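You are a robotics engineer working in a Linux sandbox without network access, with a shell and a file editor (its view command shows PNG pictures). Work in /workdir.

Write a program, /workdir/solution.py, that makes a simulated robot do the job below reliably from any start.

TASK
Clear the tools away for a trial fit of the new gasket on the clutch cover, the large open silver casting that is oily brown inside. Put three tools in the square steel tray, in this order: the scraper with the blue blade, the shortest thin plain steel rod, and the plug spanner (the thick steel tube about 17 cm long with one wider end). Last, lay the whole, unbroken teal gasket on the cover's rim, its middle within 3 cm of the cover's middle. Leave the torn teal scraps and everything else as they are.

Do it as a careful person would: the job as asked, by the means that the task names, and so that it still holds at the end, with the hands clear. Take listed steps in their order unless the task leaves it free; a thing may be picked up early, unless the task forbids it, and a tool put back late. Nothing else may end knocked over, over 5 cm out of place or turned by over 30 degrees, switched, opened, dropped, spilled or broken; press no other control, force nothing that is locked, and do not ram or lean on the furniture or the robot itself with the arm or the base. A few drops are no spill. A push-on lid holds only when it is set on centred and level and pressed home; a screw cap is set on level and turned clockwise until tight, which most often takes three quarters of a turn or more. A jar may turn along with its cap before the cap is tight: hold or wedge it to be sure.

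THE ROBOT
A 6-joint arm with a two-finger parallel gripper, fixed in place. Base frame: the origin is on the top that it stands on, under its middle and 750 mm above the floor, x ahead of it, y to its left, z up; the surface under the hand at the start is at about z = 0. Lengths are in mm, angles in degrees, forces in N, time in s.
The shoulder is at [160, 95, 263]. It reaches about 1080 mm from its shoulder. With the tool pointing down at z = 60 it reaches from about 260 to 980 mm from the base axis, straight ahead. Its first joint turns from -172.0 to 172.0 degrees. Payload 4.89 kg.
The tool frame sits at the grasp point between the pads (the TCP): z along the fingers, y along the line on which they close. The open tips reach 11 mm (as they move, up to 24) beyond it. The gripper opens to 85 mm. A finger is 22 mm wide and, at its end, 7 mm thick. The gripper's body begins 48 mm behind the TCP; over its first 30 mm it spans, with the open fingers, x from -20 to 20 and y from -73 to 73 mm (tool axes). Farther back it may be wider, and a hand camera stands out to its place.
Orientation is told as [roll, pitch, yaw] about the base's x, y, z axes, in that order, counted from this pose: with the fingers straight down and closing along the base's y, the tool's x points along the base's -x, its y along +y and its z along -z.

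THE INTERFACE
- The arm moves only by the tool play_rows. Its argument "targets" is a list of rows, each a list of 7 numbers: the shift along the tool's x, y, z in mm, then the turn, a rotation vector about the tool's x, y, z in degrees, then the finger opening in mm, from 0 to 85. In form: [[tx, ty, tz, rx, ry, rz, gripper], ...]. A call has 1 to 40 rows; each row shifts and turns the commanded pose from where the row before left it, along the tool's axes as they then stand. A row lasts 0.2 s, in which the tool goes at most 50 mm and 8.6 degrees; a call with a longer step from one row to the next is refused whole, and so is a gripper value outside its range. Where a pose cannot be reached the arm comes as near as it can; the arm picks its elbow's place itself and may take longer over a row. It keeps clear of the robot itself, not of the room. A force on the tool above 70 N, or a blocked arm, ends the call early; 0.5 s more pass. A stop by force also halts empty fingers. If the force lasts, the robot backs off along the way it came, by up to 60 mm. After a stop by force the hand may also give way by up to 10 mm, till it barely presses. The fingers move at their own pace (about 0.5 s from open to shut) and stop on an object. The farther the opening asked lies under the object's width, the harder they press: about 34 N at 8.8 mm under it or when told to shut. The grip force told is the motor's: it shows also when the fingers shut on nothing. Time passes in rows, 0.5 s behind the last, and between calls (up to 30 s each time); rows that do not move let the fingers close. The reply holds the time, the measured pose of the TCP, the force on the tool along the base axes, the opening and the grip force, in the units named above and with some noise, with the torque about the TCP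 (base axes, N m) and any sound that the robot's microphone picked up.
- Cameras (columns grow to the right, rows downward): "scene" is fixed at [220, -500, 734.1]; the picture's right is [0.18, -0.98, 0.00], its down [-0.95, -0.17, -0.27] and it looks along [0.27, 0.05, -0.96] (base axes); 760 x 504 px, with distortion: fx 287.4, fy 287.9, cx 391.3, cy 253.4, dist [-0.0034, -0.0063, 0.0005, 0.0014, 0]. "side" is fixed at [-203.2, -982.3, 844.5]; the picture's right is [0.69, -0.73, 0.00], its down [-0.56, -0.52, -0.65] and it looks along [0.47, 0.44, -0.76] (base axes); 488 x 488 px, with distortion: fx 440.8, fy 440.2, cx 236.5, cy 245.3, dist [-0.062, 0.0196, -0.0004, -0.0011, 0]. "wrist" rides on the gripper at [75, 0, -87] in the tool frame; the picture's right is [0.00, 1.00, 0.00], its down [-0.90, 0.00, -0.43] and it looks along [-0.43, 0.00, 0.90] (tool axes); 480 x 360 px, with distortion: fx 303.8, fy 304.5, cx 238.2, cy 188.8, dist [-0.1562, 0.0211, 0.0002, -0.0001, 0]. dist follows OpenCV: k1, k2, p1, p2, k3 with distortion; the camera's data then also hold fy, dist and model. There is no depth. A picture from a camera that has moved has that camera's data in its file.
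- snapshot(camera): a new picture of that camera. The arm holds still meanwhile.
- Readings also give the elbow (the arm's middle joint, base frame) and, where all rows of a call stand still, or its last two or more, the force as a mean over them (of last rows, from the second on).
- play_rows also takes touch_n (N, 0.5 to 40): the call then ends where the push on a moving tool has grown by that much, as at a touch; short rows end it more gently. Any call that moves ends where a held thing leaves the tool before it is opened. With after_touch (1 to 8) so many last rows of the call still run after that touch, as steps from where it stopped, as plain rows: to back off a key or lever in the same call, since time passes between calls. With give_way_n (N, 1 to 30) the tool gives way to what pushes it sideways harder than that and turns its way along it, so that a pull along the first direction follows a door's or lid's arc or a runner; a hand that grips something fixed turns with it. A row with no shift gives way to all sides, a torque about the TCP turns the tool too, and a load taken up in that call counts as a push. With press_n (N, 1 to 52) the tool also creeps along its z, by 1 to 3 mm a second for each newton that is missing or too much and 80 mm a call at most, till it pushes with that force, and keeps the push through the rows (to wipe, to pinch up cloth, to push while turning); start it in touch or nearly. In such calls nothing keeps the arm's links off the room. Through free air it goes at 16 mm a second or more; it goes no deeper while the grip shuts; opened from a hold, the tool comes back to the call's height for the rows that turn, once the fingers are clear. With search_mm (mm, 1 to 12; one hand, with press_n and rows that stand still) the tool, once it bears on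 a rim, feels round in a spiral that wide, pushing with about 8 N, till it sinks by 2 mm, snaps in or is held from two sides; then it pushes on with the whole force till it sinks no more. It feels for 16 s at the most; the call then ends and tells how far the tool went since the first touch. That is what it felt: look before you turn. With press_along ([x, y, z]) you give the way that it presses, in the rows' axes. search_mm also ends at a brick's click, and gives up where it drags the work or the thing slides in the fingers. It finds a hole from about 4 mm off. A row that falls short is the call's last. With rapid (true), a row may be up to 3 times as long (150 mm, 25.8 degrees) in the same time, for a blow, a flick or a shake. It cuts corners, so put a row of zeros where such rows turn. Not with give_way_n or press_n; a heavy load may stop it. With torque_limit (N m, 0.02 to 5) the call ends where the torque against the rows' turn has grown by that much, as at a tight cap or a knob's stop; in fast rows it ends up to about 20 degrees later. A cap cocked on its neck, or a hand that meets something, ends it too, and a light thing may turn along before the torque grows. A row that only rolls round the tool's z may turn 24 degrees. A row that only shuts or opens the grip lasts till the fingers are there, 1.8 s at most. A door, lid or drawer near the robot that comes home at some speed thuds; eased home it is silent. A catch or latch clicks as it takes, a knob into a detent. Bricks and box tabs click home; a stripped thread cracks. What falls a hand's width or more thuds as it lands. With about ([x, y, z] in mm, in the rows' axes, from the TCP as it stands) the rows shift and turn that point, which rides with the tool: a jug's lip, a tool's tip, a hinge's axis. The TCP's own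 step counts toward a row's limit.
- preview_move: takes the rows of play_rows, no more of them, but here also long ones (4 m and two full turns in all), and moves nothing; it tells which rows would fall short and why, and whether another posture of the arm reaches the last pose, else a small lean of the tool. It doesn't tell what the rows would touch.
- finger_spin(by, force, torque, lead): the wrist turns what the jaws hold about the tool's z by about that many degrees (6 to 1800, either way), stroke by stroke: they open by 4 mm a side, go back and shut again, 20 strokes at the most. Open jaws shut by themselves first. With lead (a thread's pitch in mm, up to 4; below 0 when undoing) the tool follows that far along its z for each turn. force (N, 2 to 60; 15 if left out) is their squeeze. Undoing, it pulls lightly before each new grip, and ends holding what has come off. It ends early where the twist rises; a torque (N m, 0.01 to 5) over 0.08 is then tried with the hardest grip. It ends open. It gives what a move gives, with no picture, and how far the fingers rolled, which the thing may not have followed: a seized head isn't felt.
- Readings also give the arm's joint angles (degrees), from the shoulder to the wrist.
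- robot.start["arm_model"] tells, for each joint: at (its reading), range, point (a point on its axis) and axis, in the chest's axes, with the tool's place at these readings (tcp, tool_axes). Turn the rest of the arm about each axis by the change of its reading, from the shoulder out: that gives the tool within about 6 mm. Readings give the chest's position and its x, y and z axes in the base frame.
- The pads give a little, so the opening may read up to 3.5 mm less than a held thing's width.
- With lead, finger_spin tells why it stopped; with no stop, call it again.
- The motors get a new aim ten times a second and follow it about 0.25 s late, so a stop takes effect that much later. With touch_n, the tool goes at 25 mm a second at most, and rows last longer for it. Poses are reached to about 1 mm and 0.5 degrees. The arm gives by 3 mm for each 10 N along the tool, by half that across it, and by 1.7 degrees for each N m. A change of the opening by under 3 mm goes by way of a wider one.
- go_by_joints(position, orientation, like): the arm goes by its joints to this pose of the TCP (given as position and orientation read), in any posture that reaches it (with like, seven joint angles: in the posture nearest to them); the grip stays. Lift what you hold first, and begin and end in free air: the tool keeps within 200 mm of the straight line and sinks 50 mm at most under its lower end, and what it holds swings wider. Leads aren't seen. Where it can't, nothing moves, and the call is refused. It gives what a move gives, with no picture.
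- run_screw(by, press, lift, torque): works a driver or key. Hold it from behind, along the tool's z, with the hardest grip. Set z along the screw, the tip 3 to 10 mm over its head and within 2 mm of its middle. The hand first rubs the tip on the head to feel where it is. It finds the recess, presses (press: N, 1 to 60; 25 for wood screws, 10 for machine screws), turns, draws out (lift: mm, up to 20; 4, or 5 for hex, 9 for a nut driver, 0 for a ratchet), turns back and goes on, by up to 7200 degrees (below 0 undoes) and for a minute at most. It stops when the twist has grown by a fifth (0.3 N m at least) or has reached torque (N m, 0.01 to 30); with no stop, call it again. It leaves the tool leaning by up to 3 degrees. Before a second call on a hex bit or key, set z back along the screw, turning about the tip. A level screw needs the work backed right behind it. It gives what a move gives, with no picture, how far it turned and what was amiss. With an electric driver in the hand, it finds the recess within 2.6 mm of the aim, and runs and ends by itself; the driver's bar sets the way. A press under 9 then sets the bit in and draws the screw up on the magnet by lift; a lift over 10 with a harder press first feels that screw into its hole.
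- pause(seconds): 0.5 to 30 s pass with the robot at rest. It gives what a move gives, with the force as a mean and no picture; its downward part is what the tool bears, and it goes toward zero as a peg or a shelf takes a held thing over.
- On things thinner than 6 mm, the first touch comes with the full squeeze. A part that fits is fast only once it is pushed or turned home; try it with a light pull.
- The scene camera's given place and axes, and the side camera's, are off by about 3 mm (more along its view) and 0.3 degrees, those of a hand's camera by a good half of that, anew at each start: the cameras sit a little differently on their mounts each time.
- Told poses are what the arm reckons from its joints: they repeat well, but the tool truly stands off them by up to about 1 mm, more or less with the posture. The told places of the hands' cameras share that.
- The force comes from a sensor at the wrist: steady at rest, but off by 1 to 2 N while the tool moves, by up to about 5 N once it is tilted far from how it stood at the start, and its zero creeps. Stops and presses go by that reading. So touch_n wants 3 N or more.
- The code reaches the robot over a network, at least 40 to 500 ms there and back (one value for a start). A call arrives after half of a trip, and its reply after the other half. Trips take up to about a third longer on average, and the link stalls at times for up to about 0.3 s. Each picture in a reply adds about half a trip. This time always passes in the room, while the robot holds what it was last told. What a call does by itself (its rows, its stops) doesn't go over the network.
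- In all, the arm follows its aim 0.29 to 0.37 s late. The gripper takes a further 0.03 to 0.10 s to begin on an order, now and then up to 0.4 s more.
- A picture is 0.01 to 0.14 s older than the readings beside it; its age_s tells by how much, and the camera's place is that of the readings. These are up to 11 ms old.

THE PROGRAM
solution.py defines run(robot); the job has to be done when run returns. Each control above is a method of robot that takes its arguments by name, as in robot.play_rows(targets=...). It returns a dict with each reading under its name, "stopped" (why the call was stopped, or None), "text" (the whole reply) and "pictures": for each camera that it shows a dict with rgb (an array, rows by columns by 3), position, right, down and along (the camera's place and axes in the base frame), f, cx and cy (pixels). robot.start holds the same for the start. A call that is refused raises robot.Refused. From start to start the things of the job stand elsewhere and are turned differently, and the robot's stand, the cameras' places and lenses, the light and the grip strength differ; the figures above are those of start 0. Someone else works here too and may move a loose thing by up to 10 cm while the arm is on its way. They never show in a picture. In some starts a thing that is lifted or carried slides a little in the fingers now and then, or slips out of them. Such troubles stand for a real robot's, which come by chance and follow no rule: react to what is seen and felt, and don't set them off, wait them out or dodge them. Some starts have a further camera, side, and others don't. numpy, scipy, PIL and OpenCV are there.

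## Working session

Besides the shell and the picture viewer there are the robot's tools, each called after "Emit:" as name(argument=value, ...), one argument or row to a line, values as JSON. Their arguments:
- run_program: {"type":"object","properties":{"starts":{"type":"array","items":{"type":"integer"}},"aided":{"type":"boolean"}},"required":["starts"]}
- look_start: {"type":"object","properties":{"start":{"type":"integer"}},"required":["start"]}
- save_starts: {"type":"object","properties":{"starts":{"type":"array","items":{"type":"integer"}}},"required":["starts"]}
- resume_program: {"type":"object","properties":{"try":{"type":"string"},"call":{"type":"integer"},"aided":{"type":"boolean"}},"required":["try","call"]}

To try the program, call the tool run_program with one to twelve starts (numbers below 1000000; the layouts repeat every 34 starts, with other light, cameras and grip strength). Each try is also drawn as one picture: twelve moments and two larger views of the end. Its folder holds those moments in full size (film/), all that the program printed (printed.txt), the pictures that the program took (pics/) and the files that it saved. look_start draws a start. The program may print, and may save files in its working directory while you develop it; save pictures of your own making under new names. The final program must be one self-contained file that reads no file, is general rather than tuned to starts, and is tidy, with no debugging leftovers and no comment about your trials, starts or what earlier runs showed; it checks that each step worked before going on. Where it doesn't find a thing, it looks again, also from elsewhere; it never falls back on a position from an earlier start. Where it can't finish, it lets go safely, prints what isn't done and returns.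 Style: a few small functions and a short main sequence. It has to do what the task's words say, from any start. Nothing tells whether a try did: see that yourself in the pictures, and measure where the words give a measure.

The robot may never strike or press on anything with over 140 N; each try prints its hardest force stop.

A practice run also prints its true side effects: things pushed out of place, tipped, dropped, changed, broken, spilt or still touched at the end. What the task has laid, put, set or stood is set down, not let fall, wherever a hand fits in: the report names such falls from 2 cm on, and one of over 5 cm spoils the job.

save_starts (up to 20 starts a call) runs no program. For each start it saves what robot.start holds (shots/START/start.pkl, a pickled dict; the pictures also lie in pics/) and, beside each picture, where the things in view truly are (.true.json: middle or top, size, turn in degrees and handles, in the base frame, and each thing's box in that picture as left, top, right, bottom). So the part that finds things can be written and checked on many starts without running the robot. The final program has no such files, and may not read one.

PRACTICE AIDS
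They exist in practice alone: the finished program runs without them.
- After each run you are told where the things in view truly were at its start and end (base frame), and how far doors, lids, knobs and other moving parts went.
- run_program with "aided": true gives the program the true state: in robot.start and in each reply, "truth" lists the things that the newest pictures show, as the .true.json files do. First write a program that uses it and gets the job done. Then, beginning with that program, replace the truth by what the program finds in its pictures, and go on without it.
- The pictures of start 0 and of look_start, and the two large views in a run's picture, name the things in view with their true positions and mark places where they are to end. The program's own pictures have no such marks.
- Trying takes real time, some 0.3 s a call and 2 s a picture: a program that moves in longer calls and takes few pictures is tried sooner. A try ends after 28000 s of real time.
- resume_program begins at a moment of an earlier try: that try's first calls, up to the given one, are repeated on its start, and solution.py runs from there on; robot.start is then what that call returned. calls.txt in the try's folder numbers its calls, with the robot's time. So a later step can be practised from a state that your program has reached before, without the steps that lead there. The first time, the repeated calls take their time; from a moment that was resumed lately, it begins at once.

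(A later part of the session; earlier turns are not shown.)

View /workdir/view/p.png

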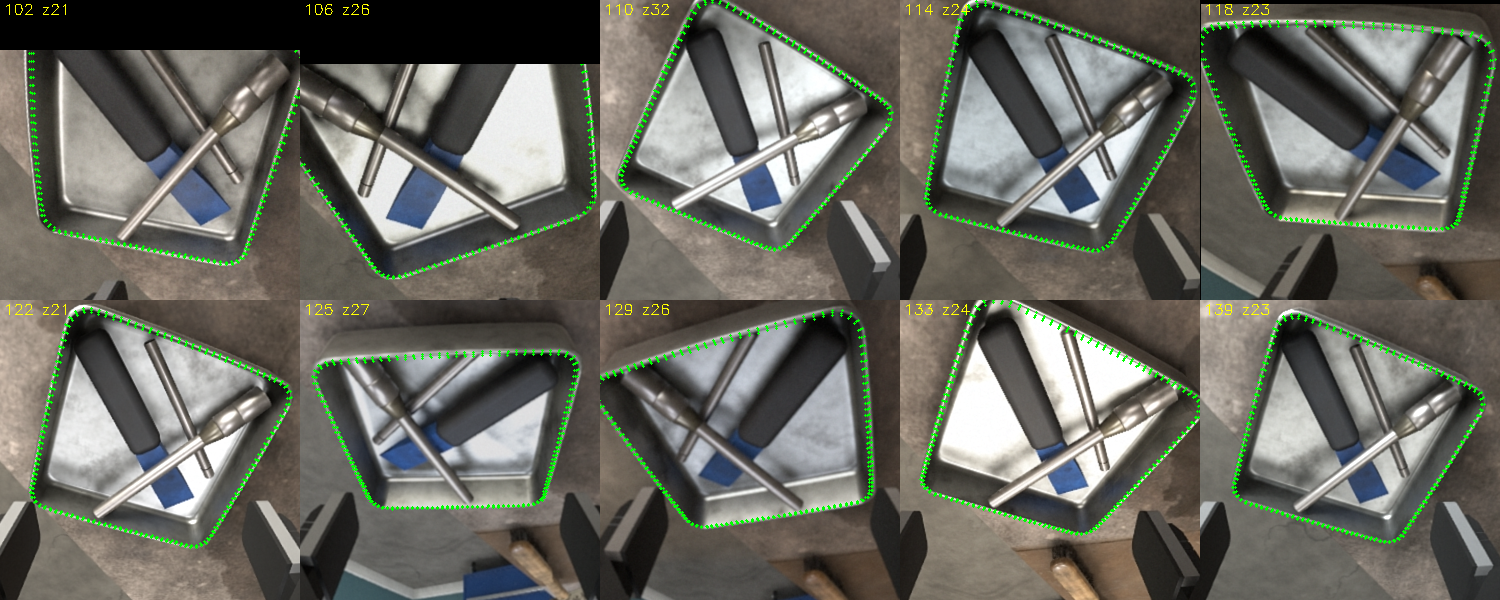

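```bash
cd /workdir; wc -l dev/main.py; sed -n 1,400p dev/main.py
```

```text
792 dev/main.py
"""Puts three tools in the steel tray, then lays the new gasket on the clutch cover's rim.

Things are found by fitting their outlines to the wrist camera's pictures. Units are mm and degrees.
"""
from collections import namedtuple
from copy import copy
from functools import partial
from itertools import product
from operator import attrgetter

import cv2
import numpy as np
from scipy import fft
from scipy.optimize import minimize
from scipy.spatial.transform import Rotation

UP = np.array([0.0, 0.0, 1.0])
DOWN = np.diag([-1.0, 1.0, -1.0])

Fit = namedtuple('Fit', 'score centre axes')
merit = attrgetter('score')
Hold = namedtuple('Hold', 'shape width position axes')  # a held thing, and the hand's pose as it took it


class Setback(Exception):
    """A step did not work out; it may be tried again."""


class Slip(Setback):
    def __init__(self, shape):
        super().__init__(f'the {shape.name} slipped out of the fingers')
        self.shape = shape


# ---------------------------------------------------------------- geometry

def turn(axis, degrees):
    return Rotation.from_rotvec(np.multiply(axis, degrees), degrees=True).as_matrix()


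def flat(degrees):
    return np.array([np.cos(np.radians(degrees)), np.sin(np.radians(degrees)), 0.0])


def heading(vector):
    return np.degrees(np.arctan2(vector[1], vector[0]))


def angle(a, b):
    return np.degrees(np.arctan2(np.linalg.norm(np.cross(a, b)), np.dot(a, b)))


def apart(a, b):
    """Distance on the level."""
    return np.hypot(*(a - b)[:2])


def hand(yaw, lean=0.0, roll=0.0):
    """Tool axes with the fingers down and the camera behind, leaning back from the heading `yaw`."""
    return turn(UP, yaw) @ turn([1, 0, 0], roll) @ DOWN @ turn([0, 1, 0], -lean)


# ---------------------------------------------------------------- what the things look like

BRIGHT, STEEL, TEAL, BLUE = (.3, .4, .3), (0, 0, 1), (-3, 1.5, 1.5), (-1, -1, 2)  # weights of log R, G, B
RIM_HEIGHT = 62.5
COVER_MIDDLE = (-5.5, -11, 0)  # from the middle of its rim
RING = [(90, 120), (80, 124), (68, 126), (6, 122), (-6, 119), (-42, 104), (-55, 96), (-60, 95), (-75, 96),
        (-102, 102), (-113, 104), (-120, 103), (-125, 100), (-128, 91), (-132, 72), (-133, 54), (-132, 48),
        (-125, 35), (-122, 25), (-119, -19), (-114, -45), (-107, -67), (-97, -87), (-84, -104), (-70, -116),
        (-53, -125), (-34, -130), (-16, -132), (5, -130), (32, -125), (50, -119), (65, -109), (77, -96),
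        (83, -86), (90, -65), (98, -52), (101, -45), (113, 4), (118, 19), (129, 44), (131, 54), (130, 65),
        (123, 79), (101, 110), (96, 116), (90, 120)]
LUGS = [(67, 133), (1, 129), (-90.5, 98.5), (128, 69), (-118, 15.5), (111, -2.5), (-107, -70.5), (83, -72.5),
        (37.5, -124), (-27.5, -134.5)]


def edge(corners, colour, weight=1.0, signed=True, step=4.0):
    """Probes along a path that has the thing on its left.

    A row holds place, outward normal, colour, weight, and whether the thing must be the stronger in that colour.
    """
    corners = np.array([(*corner, 0)[:3] for corner in corners], float)
    run = np.r_[0, np.cumsum(np.linalg.norm(np.diff(corners, axis=0), axis=1))]
    stops = np.linspace(0, run[-1], int(np.ceil(run[-1] / step)) + 1)
    path = np.stack([np.interp(stops, run, column) for column in corners.T], 1)
    normal = np.cross(np.diff(path, axis=0), UP)
    normal /= np.linalg.norm(normal, axis=1)[:, None]
    return np.c_[(path[1:] + path[:-1]) / 2, normal, np.tile([*colour, weight, signed], (len(normal), 1))]


def flanks(profile, colour, **how):
    """Both sides of a long thing, from stations (along, half width[, height])."""
    right = [(along, -half, *height) for along, half, *height in profile]
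    return np.r_[edge(right, colour, **how), edge(profile[::-1], colour, **how)]


def bar(first, last, half, weight=1.0):
    return flanks([(first, half), (last, half)], STEEL, weight=weight, signed=False)


def end(at, half, weight=1.0):
    return edge([(at, -half), (at, half)], STEEL, weight, signed=False, step=2)


def band(loop, half, colour, **how):
    outer, inner = edge(loop, colour, **how), edge(loop[::-1], colour, **how)
    probes = np.r_[outer, inner]
    probes[:, :3] += half * probes[:, 3:6]
    return probes


def arc(middle, radius, first, last):
    return [tuple(middle[:2] + radius * flat(a)[:2]) for a in np.linspace(first, last, 9)]


def ring(colour):
    """The sealing face, with its bolt lugs, that the gasket and the cover share."""
    strip = band(RING, 3.1, colour, step=6)
    lugs = np.concatenate([edge(arc(lug, 7, 0, 360), colour) for lug in LUGS])
    off_lugs = np.linalg.norm(strip[:, None, :2] - LUGS, axis=2).min(1) > 8
    off_strip = [abs(cv2.pointPolygonTest(np.float32(RING), tuple(p), True)) > 4.5 for p in lugs[:, :2]]
    return np.r_[strip[off_lugs], lugs[off_strip]]


def square(half, radius):
    loop = [p for a in (0, 90, 180, 270) for p in arc((half - radius) * 2 ** .5 * flat(a + 45), radius, a, a + 90)]
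    return loop + loop[:1]


class Shape:
    """A thing's outline, and pairs of flanks that would show it to be part of something longer.

    `sure` is the score that a close look must reach, `heights` are where to start looking, `free` names the
    shifts (x, y, z) and turns (r, p, w) to fit, and the outline repeats after a turn of `span`.
    """

    def __init__(self, name, sure, heights, free, outline, absent=(), span=360):
        self.name, self.sure, self.heights, self.free, self.span = name, sure, heights, free, span
        parts = [np.concatenate(outline)] + list(absent)
        self.probes = np.concatenate(parts)
        self.part = np.repeat(np.arange(len(parts)), [len(part) for part in parts])
        self.radius = np.abs(parts[0][:, :2]).max()

    def outline(self, fit):
        return fit.centre + self.probes[self.part == 0, :3] @ fit.axes.T

    def against_steel(self):
        """The bare outline for a steel background, against which a steel thing need not be the brighter."""
        plain = copy(self)
        keep = (self.part == 0) & ((self.probes[:, 10] == 0) | (self.probes[:, 6] < 0))
        plain.probes, plain.part = self.probes[keep], self.part[keep]
        return plain


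GASKET = Shape('gasket', .75, (3, 23, 43, 63), 'xyzrpw', [ring(TEAL)])
COVER = Shape('clutch cover', .6, (RIM_HEIGHT,), 'xyw', [ring(BRIGHT)])
TRAY = Shape('tray', .45, (39.5,), 'xyw', span=90, outline=[
    edge(square(83, 15), BRIGHT, signed=False, step=5), band(square(83, 15), 1.3, BRIGHT, weight=.25, step=5)])
SCRAPER = Shape('scraper', .7, (12, 70), 'xyzw', [
    flanks([(24, 13, 2), (60, 16, -3), (88, 16.5, -7)], BLUE, step=3),
    edge([(89, -16, -7), (89, 16, -7)], BLUE, step=2), edge([(14, 9, 10), (14, -9, 10)], BLUE, step=2),
    flanks([(-84, 12, 6), (10, 12, 6)], STEEL, weight=.6, signed=False), end(-88, 9)])
ROD = Shape('short rod', .58, (15,), 'xyzw', span=180, outline=[
    bar(-64, 64, 4.7), end(67, 3), end(-67, 3), flanks([(-64, 4.7), (64, 4.7)], STEEL, weight=.3)],
    absent=[bar(way * 72, way * 96, half, -.5) for way in (1, -1) for half in (4.7, 10)])
SPANNER = Shape('plug spanner', .76, (10,), 'xyzw', outline=[
    bar(-85, -43, 10.2, 2), bar(-22, 87, 5.2), end(90, 4, 3), end(-88, 8),
    flanks([(-85, 10.2), (-43, 10.2), (-25, 5.2)], BRIGHT, weight=2), flanks([(-25, 5.2), (87, 5.2)], BRIGHT)],
    absent=[flanks([(at, half), (at + 24, half)], BRIGHT, weight=-1) for at, half in ((95, 5), (-117, 5), (-117, 10))])
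PADS = Shape('finger pads', .6, (), 'xyz', [
    probes for low, high in ((44.3, 49.8), (-49.8, -44.3)) for probes in (
        edge([(-4, high), (-28, high), (-28, low), (-4, low)], BRIGHT, step=1.5),
        edge([(9, low), (9, high)], BRIGHT, signed=False, step=1))])


# ---------------------------------------------------------------- fitting outlines to pictures

NOISE = .08  # steps in log colour below this count for little


class View:
    """A picture in log colours. With the fingers' `opening`, the part that they hide counts as unseen."""

    def __init__(self, picture, opening=None, shift=0.0):
        self.picture, self.opening, self.earlier = picture, opening, None
        self.eye = np.add(picture['position'], shift)
        self.axes = np.array([picture['right'], picture['down'], picture['along']], float)
        rgb = np.float32(picture['rgb'])
        self.image = np.log(rgb + .15 * rgb.mean() + 3)

    def pixels(self, points):
        lens, (rows, columns) = self.picture, self.image.shape[:2]
        x, y, z = np.moveaxis((points - self.eye) @ self.axes.T, -1, 0)
        x, y = x / np.maximum(z, 1), y / np.maximum(z, 1)
        k1, k2, p1, p2, k3 = lens['dist']
        r2 = x * x + y * y
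        gain = 1 + r2 * (k1 + r2 * (k2 + r2 * k3))
        u = lens['f'] * (x * gain + 2 * p1 * x * y + p2 * (r2 + 2 * x * x)) + lens['cx']
        v = lens['fy'] * (y * gain + 2 * p2 * x * y + p1 * (r2 + 2 * y * y)) + lens['cy']
        seen = (r2 < 2.5) & (u > 2) & (v > 2) & (u < columns - 3) & (v < rows - 3)
        if self.opening is not None:
            seen &= (y < (.12 if self.opening > 70 else .06)) | (np.abs(x) < self.opening / 290)
        return np.float32(u), np.float32(v), seen

    def blurred(self, near, mm):
        view = self.less(self.earlier and self.earlier.blurred(near, mm))
        sigma = max(.3, mm * self.picture['f'] / np.linalg.norm(near - self.eye))
        view.image = cv2.GaussianBlur(self.image, (0, 0), sigma)
        return view

    def less(self, earlier):
        """This view without the edges that an earlier view of the place already had."""
        view = copy(self)
        view.earlier = earlier
        return view

    def middle(self):
        return self.eye - self.axes[2] * self.eye[2] / self.axes[2, 2]


def votes(view, probes, centre, axes, reach):
    """How well each probe agrees with an edge in the picture (-1 to 1), and whether it is seen."""
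    place, normal = centre + probes[:, :3] @ axes.T, probes[:, 3:6] @ axes.T
    tangent = np.cross(axes[:, 2], normal)
    u, v, seen = view.pixels(place + reach * np.array([-normal, normal, -tangent, tangent]))
    value = (cv2.remap(view.image, u, v, cv2.INTER_LINEAR) * probes[:, 6:9]).sum(-1)
    across, along = value[0] - value[1], value[2] - value[3]
    power = across ** 2 + along ** 2 + NOISE ** 2
    vote = np.where(probes[:, 10], across / np.sqrt(power), (across ** 2 - along ** 2) / power)
    if view.earlier:
        vote -= np.maximum(votes(view.earlier, probes, centre, axes, reach)[0], 0)
    return vote, seen.all(0)


def score(shape, views, centre, axes, reach, share=.9, doubt=.6):
    """Mean vote, less that of the flanks that should be absent; seeing under `share` of the outline costs."""
    total, count, weight = 0, 0, np.abs(shape.probes[:, 9])
    for view in views:
        vote, seen = votes(view, shape.probes, centre, axes, reach)
        total = total + np.bincount(shape.part, vote * weight * seen)
        count = count + np.bincount(shape.part, weight * seen)
    unseen = np.maximum(share * np.bincount(shape.part, weight) - count, 0)
    total[1:] += .4 * unseen[1:]
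    mean = total / (count + unseen)
    return mean[0] - doubt * mean[1:].max(initial=0)


def refine(shape, views, centre, axes, free=None, share=.9, reaches=(3, 1.5)):
    """The best fit near a given pose."""
    slots = ['xyzrpw'.index(letter) for letter in free or shape.free]

    def moved(x):
        change = np.zeros(6)
        change[slots] = x
        return centre + change[:3], axes @ Rotation.from_rotvec(change[3:] / shape.radius).as_matrix()

    for reach in reaches:
        soft = [view.blurred(centre, reach / 2) for view in views]
        simplex = reach * np.eye(len(slots) + 1, len(slots), -1)
        best = minimize(lambda x: -score(shape, soft, *moved(x), reach, share, 0), simplex[0],
                        method='Nelder-Mead', options=dict(initial_simplex=simplex, xatol=.1, fatol=1e-3))
        centre, axes = moved(best.x)
    return Fit(score(shape, soft, centre, axes, reach, share), centre, axes)


def edge_spectra(shape, view, grid):
    """For each kind of probe in a shape: the spectrum of the picture's edge directions on a level grid."""
    u, v, seen = view.pixels(grid)
    top = cv2.GaussianBlur(cv2.remap(view.image, u, v, cv2.INTER_LINEAR), (0, 0), .7)
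    seen = cv2.erode(np.uint8(seen), np.ones((3, 3)))
    kinds = shape.probes[:, [6, 7, 8, 10]]
    for kind in np.unique(kinds, axis=0):
        gy, gx = np.gradient(top @ np.float32(kind[:3]))
        field, power = -2 * (gx + 1j * gy) * seen, 1 if kind[3] else 2
        field = (field / np.sqrt(np.abs(field) ** 2 + NOISE ** 2)) ** power
        yield fft.fft2(np.complex64(field)), power, shape.probes[(kinds == kind).all(1)]


def sweep(shape, view, middle, half, height, cell=2.0):
    """Tries every place and heading in a level square, and yields the best few poses."""
    n = fft.next_fast_len(int(2 * (half + shape.radius) / cell))
    ticks = (np.arange(n) - n // 2) * cell
    grid = np.stack([*np.meshgrid(ticks + middle[0], ticks + middle[1]), np.full((n, n), height)], -1)
    spectra = list(edge_spectra(shape, view, grid))
    if view.earlier:
        spectra += [(-spectrum, *rest) for spectrum, *rest in edge_spectra(shape, view.earlier, grid)]
    best, best_yaw = np.full((n, n), -np.inf), np.zeros((n, n))
    for yaw in np.arange(0, shape.span, 2.5):
        spin, product_sum = np.exp(1j * np.radians(yaw)), 0
        for spectrum, power, probes in spectra:
            place = np.round((probes[:, 0] + 1j * probes[:, 1]) * spin / cell)
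            kernel = np.zeros((n, n), np.complex64)
            np.add.at(kernel, (place.imag.astype(int), place.real.astype(int)),
                      probes[:, 9] * ((probes[:, 3] + 1j * probes[:, 4]) * spin) ** power)
            product_sum = product_sum + spectrum * fft.fft2(kernel).conj()
        match = fft.ifft2(product_sum).real
        best_yaw[match > best] = yaw
        best = np.maximum(best, match)
    best[np.abs(grid - middle)[..., :2].max(-1) > half] = -np.inf
    for _ in range(3):
        at = np.unravel_index(best.argmax(), best.shape)
        yield grid[at], turn(UP, best_yaw[at])
        best[np.linalg.norm(grid - grid[at], axis=-1) < 25] = -np.inf


def single_fits(shape, view, middle, half):
    """Likely places of a thing in one picture."""
    free = shape.free if shape is GASKET else 'xyw'
    return [refine(shape, [view], centre, axes, free)
            for height in shape.heights for centre, axes in sweep(shape, view, middle, half, height)]


def stereo_fits(shape, views, guess, half):
    """Likely places of a thing around a guess, in two pictures that together tell its height.

    The best comes first. Most things lie level, so a sloping fit has to be clearly better.
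    """
    fits, soft = [refine(shape, views, guess.centre, guess.axes)], [view.blurred(guess.centre, 1.5) for view in views]
    for view in views:
        for centre, axes in sweep(shape, view, guess.centre, half, guess.centre[2]):
            if 'z' in shape.free:
                ray = centre - view.eye
                centre = max((centre + ray * (z - centre[2]) / ray[2] for z in range(0, 100, 4)),
                             key=lambda place: score(shape, soft, place, axes, 3))
            fits.append(refine(shape, views, centre, axes))
    _, centre, axes = max(fits, key=merit)
    fits += [refine(shape, views, centre + shift * axes[:, 0], axes) for shift in (-6, 6)]
    if shape.free == 'xyzw':
        for slope, pivot in product((-20, 20), (-70, 0, 70)):
            tipped = axes @ turn([0, 1, 0], slope)
            fits.append(refine(shape, views, centre + pivot * (axes - tipped)[:, 0], tipped, 'xyzpw'))
    return sorted(fits, key=lambda fit: .04 * (abs(fit.axes[2, 0]) > .01) - fit.score)


def is_teal(views, fit):
    """Tells the gasket from the cover's rim, which has the same outline."""
    strip, tints = fit.centre + edge(RING, TEAL)[None, :, :3] @ fit.axes.T, []
    for view in views:
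        u, v, seen = view.pixels(strip)
        tints.extend(cv2.remap(view.image, u, v, cv2.INTER_LINEAR)[seen] @ TEAL)
    return np.median(tints) > .3


def camera_error(view, position, axes):
    """How far the wrist camera sits from its told place, in tool axes, judged by the wide open pads."""
    centre, whole = position + 11 * axes[:, 0], [View(view.picture)]
    fit = max((refine(PADS, whole, centre + axes @ [x, y, 0], axes[:, ::-1], reaches=(2, 1, .5))
               for x, y in product((-3, 0, 3), repeat=2)), key=merit)
    return axes.T @ (centre - fit.centre) * (fit.score > PADS.sure)


# ---------------------------------------------------------------- the arm

SHOULDER = np.array([60.0, 0.0, 263.0])  # on the first joint's axis
CAMERA = np.array([75.0, 0.0, -87.0])  # in the tool frame
GAZE = np.array([-.3, 0.0, .954])  # the middle of the camera's free view, above the fingers
FINGERTIP = 24.4  # beyond the TCP, when nearly shut
WIDE = 85.0
TRAVEL_HEIGHT = 115.0


def posture(position, axes):
    """The first joint's angle and how far the upper arm and forearm stretch for a pose."""
    wrist = position - 242 * axes[:, 2] - SHOULDER
    swing = heading(wrist) - np.degrees(np.arcsin(min(1, 127 / np.hypot(*wrist[:2]))))
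    side = flat(swing + 90)
    link = np.cross(axes[:, 2], side)
    return swing, np.linalg.norm(wrist - 127 * side - 100 * link / np.linalg.norm(link))


def in_reach(position, axes):
    swing, stretch = posture(position, axes)
    return swing > -108 and 190 < stretch < 811


def to_polar(position, axes):
    """A pose as radius, bearing, height, lean (a rotation vector) and yaw, the yaw within the wrist's range."""
    hinge = np.cross(-UP, axes[:, 2])
    lean = hinge / max(np.linalg.norm(hinge), 1e-9) * angle(-UP, axes[:, 2])
    yaw, swing = heading((turn(lean, -1) @ axes @ DOWN)[:, 0]), posture(position, axes)[0]
    return np.r_[apart(position, SHOULDER), heading(position - SHOULDER), position[2], lean,
                 swing + (yaw - swing + 180) % 360 - 180]


def from_polar(q):
    return SHOULDER * [1, 1, 0] + q[0] * flat(q[1]) + q[2] * UP, turn(q[3:6], 1) @ hand(q[6])


def path_rows(start, goal, count):
    """Steps between two polar poses. The arm swings where it is drawn in the most, clear of what overhangs."""
    t = np.linspace(0, 1, count + 1)
    path = start + np.outer(t, goal - start)
    path[:, 1] += (goal[1] - start[1]) * t * (1 - t) * np.clip((goal[0] - start[0]) / 150, -1, 1)
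    poses = [from_polar(q) for q in path]
    return np.array([[*R0.T @ (p1 - p0), *Rotation.from_matrix(R0.T @ R1).as_rotvec(degrees=True)]
                     for (p0, R0), (p1, R1) in zip(poses, poses[1:])])


class Arm:
```

```bash
cd /workdir; sed -n 400,800p dev/main.py
```

```text
class Arm:
    def __init__(self, robot):
        self.robot, self.opening, self.camera_shift, self.held = robot, WIDE, np.zeros(3), None
        self.note(robot.start)

    def note(self, reading):
        self.position, self.width = np.array(reading['position'], float), reading['gripper_width']
        self.axes = Rotation.from_euler('xyz', reading['orientation'], degrees=True).as_matrix() @ DOWN

    def play(self, rows, **options):
        """Plays rows and tells whether they all ran; the loss of a held thing raises Slip."""
        for first in range(0, len(rows), 40):
            targets = [[*map(float, row), float(self.opening)] for row in rows[first:first + 40]]
            try:
                reply = self.robot.play_rows(targets=targets, **options)
            except self.robot.Refused as refusal:
                raise Setback(f'a move was refused: {refusal}') from refusal
            self.note(reply)
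            if self.held and self.width < self.held.width / 2:
                shape, self.held = self.held.shape, None
                raise Slip(shape)
            if reply['stopped']:
                return False
        return True

    def rows_to(self, position, axes, step):
        start, goal = to_polar(self.position, self.axes), to_polar(position, axes)
        sizes = np.linalg.norm(path_rows(start, goal, 20).reshape(-1, 2, 3), axis=2)
        return path_rows(start, goal, int(20.5 * (sizes / [step, 8]).max()) + 1)

    def move(self, position, axes, step=45.0):
        if not self.play(np.r_[self.rows_to(position, axes, step), np.zeros((2, 6))]):
            raise Setback('the arm was stopped on its way')

    def lower(self, position, axes, touch):
        """Goes down slowly to a pose, or till it touches; tells how far above the pose it ended."""
        self.play(self.rows_to(position, axes, 4), touch_n=touch)
        return self.position[2] - position[2]

    def rise(self, height, step=20.0):
        if self.position[2] < height - 3:
            self.move(np.r_[self.position[:2], height], self.axes, step)

    def travel(self, position, axes, opening, step=45.0):
        """Goes to a pose, over the things on the bench, setting the fingers on the way."""
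        self.rise(TRAVEL_HEIGHT)
        self.opening = opening
        self.move(np.r_[position[:2], max(position[2], TRAVEL_HEIGHT)], axes, step)
        if position[2] < TRAVEL_HEIGHT - 3:
            self.lower(position, axes, 6)

    def fingers(self, opening):
        self.opening = opening
        self.play(np.zeros((2, 6)))

    def grip(self, shape, width):
        before = self.opening
        self.fingers(0)
        if abs(self.width - width) > 1.5 + .15 * width:
            self.fingers(before)
            raise Setback(f'the fingers did not close on the {shape.name}')
        self.held = Hold(shape, width, self.position, self.axes)

    def release(self):
        self.held = None
        self.fingers(self.width + 6)
        self.rise(self.position[2] + 60)

    def put_back(self):
        """Sets a held thing down where it was taken or, if the way there is blocked, where the hand is."""
        if self.held:
            position, axes = self.held.position, self.held.axes
            height = max(self.position[2], position[2] + 90, TRAVEL_HEIGHT)
            self.play(self.rows_to(np.r_[self.position[:2], height], self.axes, 15))
            if not self.play(self.rows_to(np.r_[position[:2], height], axes, 25)):
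                position, axes = np.r_[self.position[:2], FINGERTIP], self.axes
            self.lower(position, axes, 6)
            self.release()

    def view(self):
        picture = self.robot.snapshot(camera='wrist')['pictures']['wrist']
        return View(picture, self.opening, self.axes @ self.camera_shift)

    def look(self, target, distance):
        """Takes a picture of a place from the base's side, as upright as the reach allows."""
        for swing, lean in product((0, -30, -60), (4, 10, -4, 16, -12, 22, 28, 34, 40)):
            axes = hand(heading(target - SHOULDER) + swing, lean)
            position = target - axes @ (distance * GAZE + CAMERA)
            if in_reach(position, axes):
                self.travel(position, axes, WIDE)
                break
        return self.view()


# ---------------------------------------------------------------- finding things

SURVEY = [(-25, 350, -8), (-45, 500, 8), (-74, 680, 8), (-88, 470, -12)]  # bearing, radius, lean
SECOND_SURVEY = [(-85, 720, 20), (-60, 650, 12), (-65, 420, -12), (-5, 330, -4)]


def distinct(fits, rank):
    """The three best fits that are plausible and lie in different places."""
    kept = []
    for fit in sorted(fits, key=rank, reverse=True):
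        if fit.score > .35 and all(apart(fit.centre, other.centre) > 30 for other in kept):
            kept.append(fit)
    return kept[:3]


class Bench:
    """Finds things with the wrist camera and remembers where they were last seen."""

    def __init__(self, arm):
        self.arm, self.places, self.doubted = arm, {}, {}
        self.views, self.close = [], []  # of the last survey, and of the last thing found
        self.tray_before = {}  # for each tool, close views of the tray without it
        self.missed = []  # pinches of the gasket that did not lift it

    def survey(self, stations):
        """Takes wide pictures of the bench, which also show how the camera sits on its mount."""
        arm, shots = self.arm, []
        for bearing, radius, lean in stations:
            arm.travel(SHOULDER + radius * flat(bearing) + 70 * UP, hand(bearing, lean), WIDE)
            shots.append((arm.view(), arm.position, arm.axes))
        arm.camera_shift = np.median([camera_error(*shot) for shot in shots], axis=0)
        self.views = [View(view.picture, WIDE, axes @ arm.camera_shift) for view, _, axes in shots]

    def expect(self, shape, position):
        """Notes that a thing should be somewhere near a place."""
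        self.places[shape] = Fit(0, position * [1, 1, 0], np.eye(3))

    def spotted(self, shape):
        fits = [fit for view in self.views for fit in single_fits(shape, view, view.middle(), 300)]
        return distinct(fits, merit)

    def guesses(self, shape):
        """Places worth a close look: the last known one, those around it, then those that surveys show."""
        last = self.places.get(shape)
        if last and last.score:
            yield last
        if last:
            fits = single_fits(shape, self.arm.look(last.centre, 400), last.centre, 170)
            yield from distinct(fits, lambda fit: fit.score - apart(fit.centre, last.centre) / 500)
        else:
            yield from self.spotted(shape)
        for stations in (SURVEY, SECOND_SURVEY):
            self.survey(stations)
            yield from self.spotted(shape)

    def close_views(self, shape, guess):
        """Two pictures of a guessed place, taken from either side of the thing."""
        if shape in (GASKET, COVER, TRAY):
            across, distance = flat(heading(guess.centre - SHOULDER) + 90), 150 + 1.7 * shape.radius
        else:
            across, distance = flat(heading(guess.axes[:, 1])), 235
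        return [self.arm.look(guess.centre + side * across, distance) for side in (45, -45)]

    def convinces(self, shape, fit):
        """Rims and other shafts resemble the rod: it must lie low, and match better outside the cover's bowl."""
        if fit.score < shape.sure:
            return False
        if shape is ROD:
            in_bowl = apart(fit.centre, self.places[COVER].centre) < 80
            return fit.centre[2] < 45 and (in_bowl or fit.score > ROD.sure + .1)
        return shape not in (GASKET, COVER) or is_teal(self.close, fit) == (shape is GASKET)

    def find(self, shape):
        for guess in self.guesses(shape):
            self.close = self.close_views(shape, guess)
            for fit in stereo_fits(shape, self.close, guess, 50):
                if self.convinces(shape, fit):
                    self.places[shape] = fit
                    return fit
        raise Setback(f'the {shape.name} was not found')

    def find_in_tray(self, shape):
        """Where a tool lies in or on the tray, going by what is new there; None if it is not there."""
        def newcomer(views, guess, half):
            changes = [view.less(earlier) for view, earlier in zip(views, self.tray_before[shape])]
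            return stereo_fits(shape.against_steel(), changes, guess, half)[0]

        tray = self.find(TRAY)
        fit = newcomer(self.close, tray._replace(centre=tray.centre - 25 * UP), 100)
        if fit.score > .3:
            self.places[shape] = max(fit, newcomer(self.close_views(shape, fit), fit, 30), key=merit)
            return self.places[shape]

    def was_near(self, shape, other, distance):
        return shape in self.places and apart(self.places[shape].centre, self.places[other].centre) < distance

    def confirm(self, shape):
        """Checks from where the hand is that a thing has not been moved, unless a close look has settled that."""
        found, doubted = self.places[shape], self.doubted.get(shape)
        fit = refine(shape, [self.arm.view()], found.centre, found.axes, 'xyw', share=.25)
        if fit.score > .42 and apart(fit.centre, found.centre) < 9:
            return
        if doubted is None or apart(doubted.centre, found.centre) > 5:
            self.doubted[shape] = found
            raise Setback(f'the {shape.name} was not where it had been seen')


# ---------------------------------------------------------------- the tools

# grip: where along the tool; width, opening: of the fingers; depth: of their tips under the tool's axis;
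# lean: of the hand; slot: place and heading in the tray, whose y axis points away from the robot
Tool = namedtuple('Tool', 'shape grip width opening depth lean slot')
TOOLS = [Tool(SCRAPER, -52, 28, 44, 10, 5, (-4, -4, 45)),
         Tool(ROD, -12, 9.7, 20, 12, 12, (23, -25, 45)),
         Tool(SPANNER, -58, 19.7, 34, 9.5, 0, (18.7, -.3, 124.5))]


def tool_pose(tool, point, yaw, least_lean):
    """The hand's pose at a tool's grip point, and its lean, which is no more than the reach calls for."""
    for extra, roll in sorted(product(range(0, 36, 2), range(-36, 37, 2)), key=lambda o: o[0] ** 2 + 1.5 * o[1] ** 2):
        lean = least_lean + extra
        axes = hand(yaw, lean, roll)
        beyond = (tool.depth - 11 * abs(np.sin(np.radians(lean)))) / np.cos(np.radians(lean))
        position = point - (FINGERTIP - beyond) * axes[:, 2]
        if in_reach(position, axes) and in_reach(position + 80 * UP, axes):
            return position, axes, lean
    raise Setback(f'the {tool.shape.name} is out of reach')


def pick_tool(arm, bench, tool, fit):
    """Grips a tool; gives the hand's lean at which the tool hangs level."""
    along = fit.axes[:, 0]
    if tool.shape.span == 180 and along @ (fit.centre - SHOULDER) < 0:
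        along = -along
    point = fit.centre + tool.grip * along
    if point[2] < tool.depth + 5:
        point[2] = tool.depth + .5
    slope = 90 - angle(along, UP)
    position, axes, lean = tool_pose(tool, point, heading(along), tool.lean + slope)
    arm.travel(position + 45 * UP, axes, tool.opening)
    bench.confirm(tool.shape)
    if arm.lower(position, axes, 5) > 12:
        raise Setback('the fingers came down on something')
    arm.grip(tool.shape, tool.width)
    return lean - slope


def slot(tray, tool):
    """A tool's grip point and heading at its place in the tray."""
    away = heading(tray.centre - SHOULDER)
    ahead = away + (heading(tray.axes[:, 0]) - away + 45) % 90 - 45
    way, (x, y, turned) = 1 if ahead > away else -1, tool.slot
    centre = np.r_[tray.centre[:2], tool.depth + 5] + x * flat(ahead - 90 * way) + y * flat(ahead)
    yaw = ahead + way * (turned - 90)
    return centre + tool.grip * flat(yaw), yaw


def locate_tool(bench, shape):
    """Finds a tool. The rod is looked for in the cover first, and a tool that came near the tray, in the tray."""
    if bench.was_near(shape, TRAY, 250):
        return bench.find_in_tray(shape) or bench.find(shape)
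    bench.tray_before[shape] = bench.close
    if shape is ROD and ROD not in bench.places:
        bench.expect(ROD, bench.find(COVER).centre)
    return bench.find(shape)


def stow_tool(tool, arm, bench):
    """Takes a tool to the tray and sets it down in there."""
    tray = bench.find(TRAY)
    lean = pick_tool(arm, bench, tool, locate_tool(bench, tool.shape))
    position, axes, _ = tool_pose(tool, *slot(tray, tool), lean)
    arm.travel(position + 80 * UP, axes, 0, step=35)
    bench.confirm(TRAY)
    if arm.lower(position - 10 * UP, axes, 9) > 34:
        raise Setback(f'the {tool.shape.name} met the rim of the tray')
    arm.release()
    bench.expect(tool.shape, tray.centre)


def check_tool(tool, bench):
    fit, tray = bench.find_in_tray(tool.shape), bench.places[TRAY]
    if not fit or np.abs((fit.centre - tray.centre) @ tray.axes)[:2].max() > 58:
        raise Setback(f'the {tool.shape.name} does not lie in the tray')


# ---------------------------------------------------------------- the gasket

PINCHES = [(97.5, -52, 68), (-3, -130.8, 5.5), (-119.7, -8, -86)]  # straight parts of its strip: x, y, heading
PINCH_DEPTH = 12.0
CARRY_HEIGHT = 227.0


def pinch_pose(fit, pinch, depth):
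    x, y, yaw = pinch
    axes = fit.axes @ hand(yaw)
    return fit.centre + fit.axes @ [x, y, 0] - (FINGERTIP - depth) * axes[:, 2], axes


def lack_of_room(position, cover):
    """How far a pinch must be raised to spare the bench, and the cover's rim, which it would take along."""
    near_rim = np.linalg.norm((COVER.outline(cover) - position)[:, :2], axis=1).min() < 20
    return max(0, (RIM_HEIGHT if near_rim else -2) + FINGERTIP - position[2])


def pick_gasket(arm, bench, cover):
    """Pinches the gasket's strip and lifts it; gives the pinch, and the gasket's pose in the tool frame."""
    def drawbacks(pinch):
        pose = pinch_pose(fit, pinch, PINCH_DEPTH)
        return not in_reach(*pose), lack_of_room(pose[0], cover) + 8 * bench.missed.count(pinch)

    fit = bench.find(GASKET)
    pinch = min(PINCHES, key=drawbacks)
    position, axes = pinch_pose(fit, pinch, PINCH_DEPTH)
    position[2] += lack_of_room(position, cover)
    arm.travel(position + 70 * UP, axes, 26)
    bench.confirm(GASKET)
    bench.missed.append(pinch)
    if arm.lower(position, axes, 4) > 14:
        raise Setback('the fingers came down on something')
    arm.grip(GASKET, 6.4)
    hold = Fit(fit.score, arm.axes.T @ (fit.centre - arm.position), arm.axes.T @ fit.axes)
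    arm.rise(CARRY_HEIGHT, step=10)
    bench.missed.pop()
    return pinch, hold


def check_level(arm, hold):
    """Raises a setback where the scene camera shows the held gasket hanging down from the pinch."""
    view = View(arm.robot.snapshot(camera='scene')['pictures']['scene'])
    pivot, fits = np.array([0, 0, hold.centre[2]]), []
    for sag in range(0, 64, 8):
        axes = arm.axes @ turn([1, 0, 0], sag)
        centre = arm.position + arm.axes @ pivot + axes @ (hold.centre - pivot)
        fits.append(refine(GASKET, [view], centre, axes @ hold.axes, reaches=(8, 4)))
    best = max(fits, key=merit)
    if best.score > fits[0].score + .15 and angle(best.axes[:, 2], arm.axes @ hold.axes[:, 2]) > 12:
        raise Setback('the gasket hangs down')


def lay_gasket(arm, bench):
    """Lays the gasket on the cover's rim, hole over hole."""
    covered = bench.was_near(GASKET, COVER, 200)  # then the gasket could be mistaken for the rim
    cover = bench.places[COVER] if covered else bench.find(COVER)
    pinch, hold = pick_gasket(arm, bench, cover)
    position, axes = pinch_pose(cover, pinch, 0)
    check_level(arm, hold)
    arm.move(np.r_[position[:2], CARRY_HEIGHT], axes, step=25)
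    check_level(arm, hold)
    bench.confirm(COVER)
    if arm.lower(position - 10 * UP, axes, 4) > 22:
        raise Setback('the gasket met something above the rim')
    arm.release()
    bench.places[GASKET] = cover


def check_gasket(bench):
    fit, cover = bench.find(GASKET), bench.places[COVER]
    on_rim = abs(fit.centre[2] - RIM_HEIGHT) < 7 and angle(fit.axes[:, 2], UP) < 5
    if not (on_rim and apart(fit.centre, cover.centre + cover.axes @ COVER_MIDDLE) < 27):
        raise Setback('the gasket does not lie true on the rim')


# ---------------------------------------------------------------- the job

TRIES = 7


def setback_in(bench, action):
    """Runs an action and gives the setback that ended it, if any. What slipped is expected where the hand is."""
    try:
        action()
    except Setback as setback:
        print(f'Setback: {setback}')
        if isinstance(setback, Slip):
            bench.expect(setback.shape, bench.arm.position)
        return setback


def persist(bench, action, check):
    """Tries an action a few times, freeing the hand after each; tells whether its check came to hold."""
    for _ in range(TRIES):
        setback = setback_in(bench, action)
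        setback_in(bench, bench.arm.put_back)
        if (not setback or isinstance(setback, Slip)) and not setback_in(bench, check):
            return True
    return False


def run(robot):
    arm = Arm(robot)
    bench = Bench(arm)
    steps = [(f'put the {tool.shape.name} in the tray', partial(stow_tool, tool, arm, bench),
              partial(check_tool, tool, bench)) for tool in TOOLS]
    steps.append(('lay the gasket on the cover', partial(lay_gasket, arm, bench), partial(check_gasket, bench)))
    while steps and persist(bench, *steps[0][1:]):
        print('Done:', steps.pop(0)[0])
    if steps:
        print('Not done:', '; '.join(step[0] for step in steps))
```

```bash
cd /workdir; cat dev/tail.py; cat dev/build.sh; cat dev/summ.py; ls runs | tail -5; ls runs/019 | head
```

```text
# ================= practice-only logging =================
import json as _json, time as _time, builtins as _b
_LOG=open('log.txt','w'); _SN=open('snaps.jsonl','w'); _T={}; _S=dict(t=0,n=0)
_N={SCRAPER:('blue plastic scraper',0),ROD:('short steel bar',28.3),SPANNER:('long plug spanner',-96.2),GASKET:('new cover gasket',0),COVER:('clutch cover',0),TRAY:('steel soaking tray',0)}
np.set_printoptions(precision=1,suppress=True,linewidth=200)
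def log(*a): _b.print('%6.1f #%d'%(_S['t'],_S['n']),*a,file=_LOG,flush=True)
def print(*a): log(*a); _b.print(*a)
DROPS={}
def _drop(s,k):
    a=_S['arm']; rows=k['targets']
    if not a.held: _S['calls']=0; return k
    _S['calls']+=1; spec=DROPS.get(a.held.shape.name)
    if spec and spec[0][0]==_S['calls']:
        i=int(spec.pop(0)[1]*(len(rows)-1)); w=a.held.width+12
        k=dict(k); k['targets']=rows[:i+1]+[[0.]*6+[w]]*4+[[0.]*7]*3
        if len(k['targets'])>40: k['targets']=rows[:33]+k['targets'][-7:]
        k.pop('touch_n',0); log('DROP',a.held.shape.name,'row',i,'of',len(rows))
    return k
class _Proxy:
    def __init__(s,r): s.r=r; s.start=r.start; s.Refused=r.Refused; s.see(r.start); s.last=r.start
    def see(s,r):
        _S['t']=r.get('t') or _S['t']
        for t in r.get('truth') or []: _T[t['name']]=t
        return r
    def play_rows(s,**k):
        k=_drop(s,k)
        _S['n']+=1; r=s.last=s.see(s.r.play_rows(**k))
        if r['stopped'] and 'changed by as much' not in r['stopped']: log('STOP',r['stopped'][:90],r['position'],r['ft_force'])
        if 'short' in r['text']: log('SHORT',r['position'],r['text'][:200].replace('\n',' '))
        return r
    def snapshot(s,camera):
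        _S['n']+=1; r=s.see(s.r.snapshot(camera=camera)); a=_S['arm']
        _SN.write(_json.dumps(dict(cam=camera,w=a.opening,p=list(a.position),R=a.axes.tolist(),shift=list(a.camera_shift),truth=[_T[n] for n,_ in _N.values() if n in _T]))+'\n'); _SN.flush(); return r
def _err(shape,f):
    shape=next(k for k in _N if k.name==shape.name); n,off=_N[shape]; out='%s s%.2f at %s yaw %.1f tilt %.1f'%(shape.name,f.score,f.centre,heading(f.axes[:,0]),angle(f.axes[:,2],UP))
    if n in _T:
        t=_T[n]; c=np.array(t['centre']); A=turn(UP,t['yaw']+off)
        if shape is COVER: c=c+A@[5.5,11,0]; c[2]=62.5
        if shape is TRAY: c[2]=39.5
        out+=' ERR %s %.1f'%(A.T@(f.centre-c),(heading(f.axes[:,0])-t['yaw']-off+shape.span/2)%shape.span-shape.span/2)
    return out
def _wrap(owner,name,after):
    f=owner[name] if isinstance(owner,dict) else getattr(owner,name)
    def g(*a,**k):
        r=f(*a,**k); after(r,*a,**k); return r
    owner.__setitem__(name,g) if isinstance(owner,dict) else setattr(owner,name,g)
G=globals()
_wrap(G,'stereo_fits',lambda r,shape,*a: log('  stereo',_err(shape,r[0]),'others',[round(float(f.score),2) for f in r[1:] if apart(f.centre,r[0].centre)>15]))
_wrap(G,'distinct',lambda r,*a: log('  guesses',[(round(float(f.score),2),*f.centre.round().astype(int).tolist()) for f in r]))
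_wrap(G,'refine',lambda r,shape,views,c,*a,**k: k.get('share')==.25 and log('  confirm',shape.name,'s%.2f moved %.1f'%(r.score,apart(r.centre,c))))
_wrap(G,'tool_pose',lambda r,*a: log('  pose',r[0],'lean %.0f tilt %.0f'%(r[2],angle(r[1][:,2],-UP))))
_wrap(Arm,'lower',lambda r,a,p,*x: log('  lower gap %.1f'%r,a.position,a.robot.last['ft_force']))
_wrap(Arm,'fingers',lambda r,a,o: log('  fingers %.0f -> %.1f'%(o,a.width),a.robot.last['finger_force'],a.robot.last['ft_force']))
_wrap(Arm,'move',lambda r,a,p,*x,**k: np.linalg.norm(a.position-p)>2.5 and log('  OFF',a.position-p,p))
_wrap(G,'pick_gasket',lambda r,*a: log('  pinch',r[0]))
_wrap(Bench,'survey',lambda r,b,*a: log('survey shift',b.arm.camera_shift))
_wrap(Arm,'__init__',lambda r,a,*x: _S.update(arm=a))
_run=run
def run(robot):
    t0=_time.process_time(); _run(_Proxy(robot)); log('end cpu %.0f'%(_time.process_time()-t0))
def random_drops(counts,seed=0):
    global run,TRIES; inner=run; TRIES=12
    def run(robot):
        rng=np.random.default_rng(int(robot.start['pictures']['wrist']['rgb'].sum())+seed)
        for n,c in counts.items():
            DROPS[n]=[(int(rng.choice([1,2,2,2,2,2] if n=='gasket' else [1,2,2,2,2,3])),rng.uniform(.05,.85 if i<c-1 else 1)) for i in range(c)]
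        log(DROPS); inner(robot)
#!/bin/bash
cd /workdir; cat dev/main.py dev/tail.py > solution.py; [ -n "$1" ] && echo "$1" >> solution.py; python3 -c "import solution" && rm -f log.txt snaps.jsonl
import sys,glob,re,numpy as np
S={}
for d in sorted(glob.glob('/workdir/runs/%s_*'%sys.argv[1])):
    L=open(d+'/log.txt').read().splitlines(); first={}
    for l in L:
        m=re.search(r'stereo (.*) s(\S+) at',l)
        if m:
            first[m[1]]=first.get(m[1],0)+1; k=m[1]+(' check' if first[m[1]]>1 and m[1] not in('tray','clutch cover') else '')
            S.setdefault(k,[]).append(float(m[2]))
        m=re.search(r'confirm (.*) s(\S+) moved (\S+)',l)
        if m: S.setdefault('confirm '+m[1],[]).append(float(m[2])); S.setdefault('moved',[]).append(float(m[3]))
        if re.search('Setback|STOP|SHORT|Not done',l): print(d[-12:],l[:140])
for k,v in S.items(): print('%s %.2f/%.2f/%.2f'%(k,min(v),np.median(v),max(v)),end='; ')
019_start122
019_start125
019_start129
019_start133
019_start139ls: cannot access 'runs/019': No such file or directory
```

```bash
cd /workdir; grep -n "SHORT" runs/019_start102/log.txt; grep -n -B3 -A12 "SHORT" runs/019_start102/log.txt | cut -c1-220; cat runs/019_start102/calls.txt | sed -n 95,112p | cut -c1-200
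```

```text
60: 234.9 #107 SHORT [68.9, -422.8, 320.5] t: 234.9 position: [68.9, -422.8, 320.5] orientation: [-0.8, -7.8, -113.7] ft_force: [0.6, -0.5, -0.4] torque: [0.06, 0.08, -0.01] gripper_width: 85.2 finger_force: 0.0 joint angles: [-106.2, -13.3, 0
57- 216.4 #101   OFF [ 0.7  0.4 -3.9] [ 390.3 -117.3  343.3]
58- 218.5 #104   stereo clutch cover s0.96 at [ 428.8 -178.6   62.5] yaw -44.6 tilt 0.0 ERR [-1.  -0.3  0. ] 0.4 others [0.26, 0.26, 0.24, 0.19]
59- 218.5 #104   guesses [(0.97, 50, -492, 45), (0.88, 429, -178, 63)]
60: 234.9 #107 SHORT [68.9, -422.8, 320.5] t: 234.9 position: [68.9, -422.8, 320.5] orientation: [-0.8, -7.8, -113.7] ft_force: [0.6, -0.5, -0.4] torque: [0.06, 0.08, -0.01] gripper_width: 85.2 finger_force: 0.0 joint an
61- 234.9 #107   OFF [ 9.8 -4.7  2.7] [  59.1 -418.1  317.8]
62- 234.9 #108   stereo gasket s0.96 at [  51.4 -491.7   44.4] yaw -44.9 tilt 6.6 ERR [-2.  -0.2  1.4] 0.1 others [0.34, 0.31, 0.27, 0.25]
63- 241.3 #110   confirm gasket s0.99 moved 2.8
64- 246.1 #111   lower gap 0.5 [  82.7 -595.4   69.1] [0.2, -0.3, 0.8]
65- 247.6 #112   fingers 0 -> 6.5 18.8 [-0.2, 0.4, 1.0]
66- 252.3 #113   pinch (97.5, -52, 68)
67- 260.7 #117   confirm clutch cover s0.71 moved 1.0
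68- 270.4 #118   lower gap 9.4 [ 462.2 -283.8   86.3] [0.5, -0.1, 2.3]
69- 271.9 #119   fingers 12 -> 12.8 0.0 [-0.1, -0.7, 0.6]
70- 278.6 #124   stereo gasket s0.97 at [ 427.6 -179.9   64.4] yaw -44.2 tilt 1.0 ERR [ 0.4 -2.3  1.4] -0.2 others [0.36, 0.35, 0.29, 0.21]
71- 278.6 #124 Done: lay the gasket on the cover
72- 278.6 #124 end cpu 44
95 202.0 s play_rows
96 202.3 s snapshot
97 206.5 s play_rows
98 206.7 s snapshot
99 208.7 s play_rows
100 209.0 s snapshot
101 216.4 s play_rows
102 216.7 s snapshot
103 218.5 s play_rows
104 218.7 s snapshot
105 232.7 s play_rows
106 232.9 s snapshot
107 234.9 s play_rows
108 235.2 s snapshot
109 241.3 s play_rows
110 241.5 s snapshot
111 246.1 s play_rows
112 247.6 s play_rows
```

```bash
cd /workdir; dev/build.sh "random_drops({'gasket':2},seed=5)"; tail -2 solution.py
```

```text
        log(DROPS); inner(robot)
random_drops({'gasket':2},seed=5)
```

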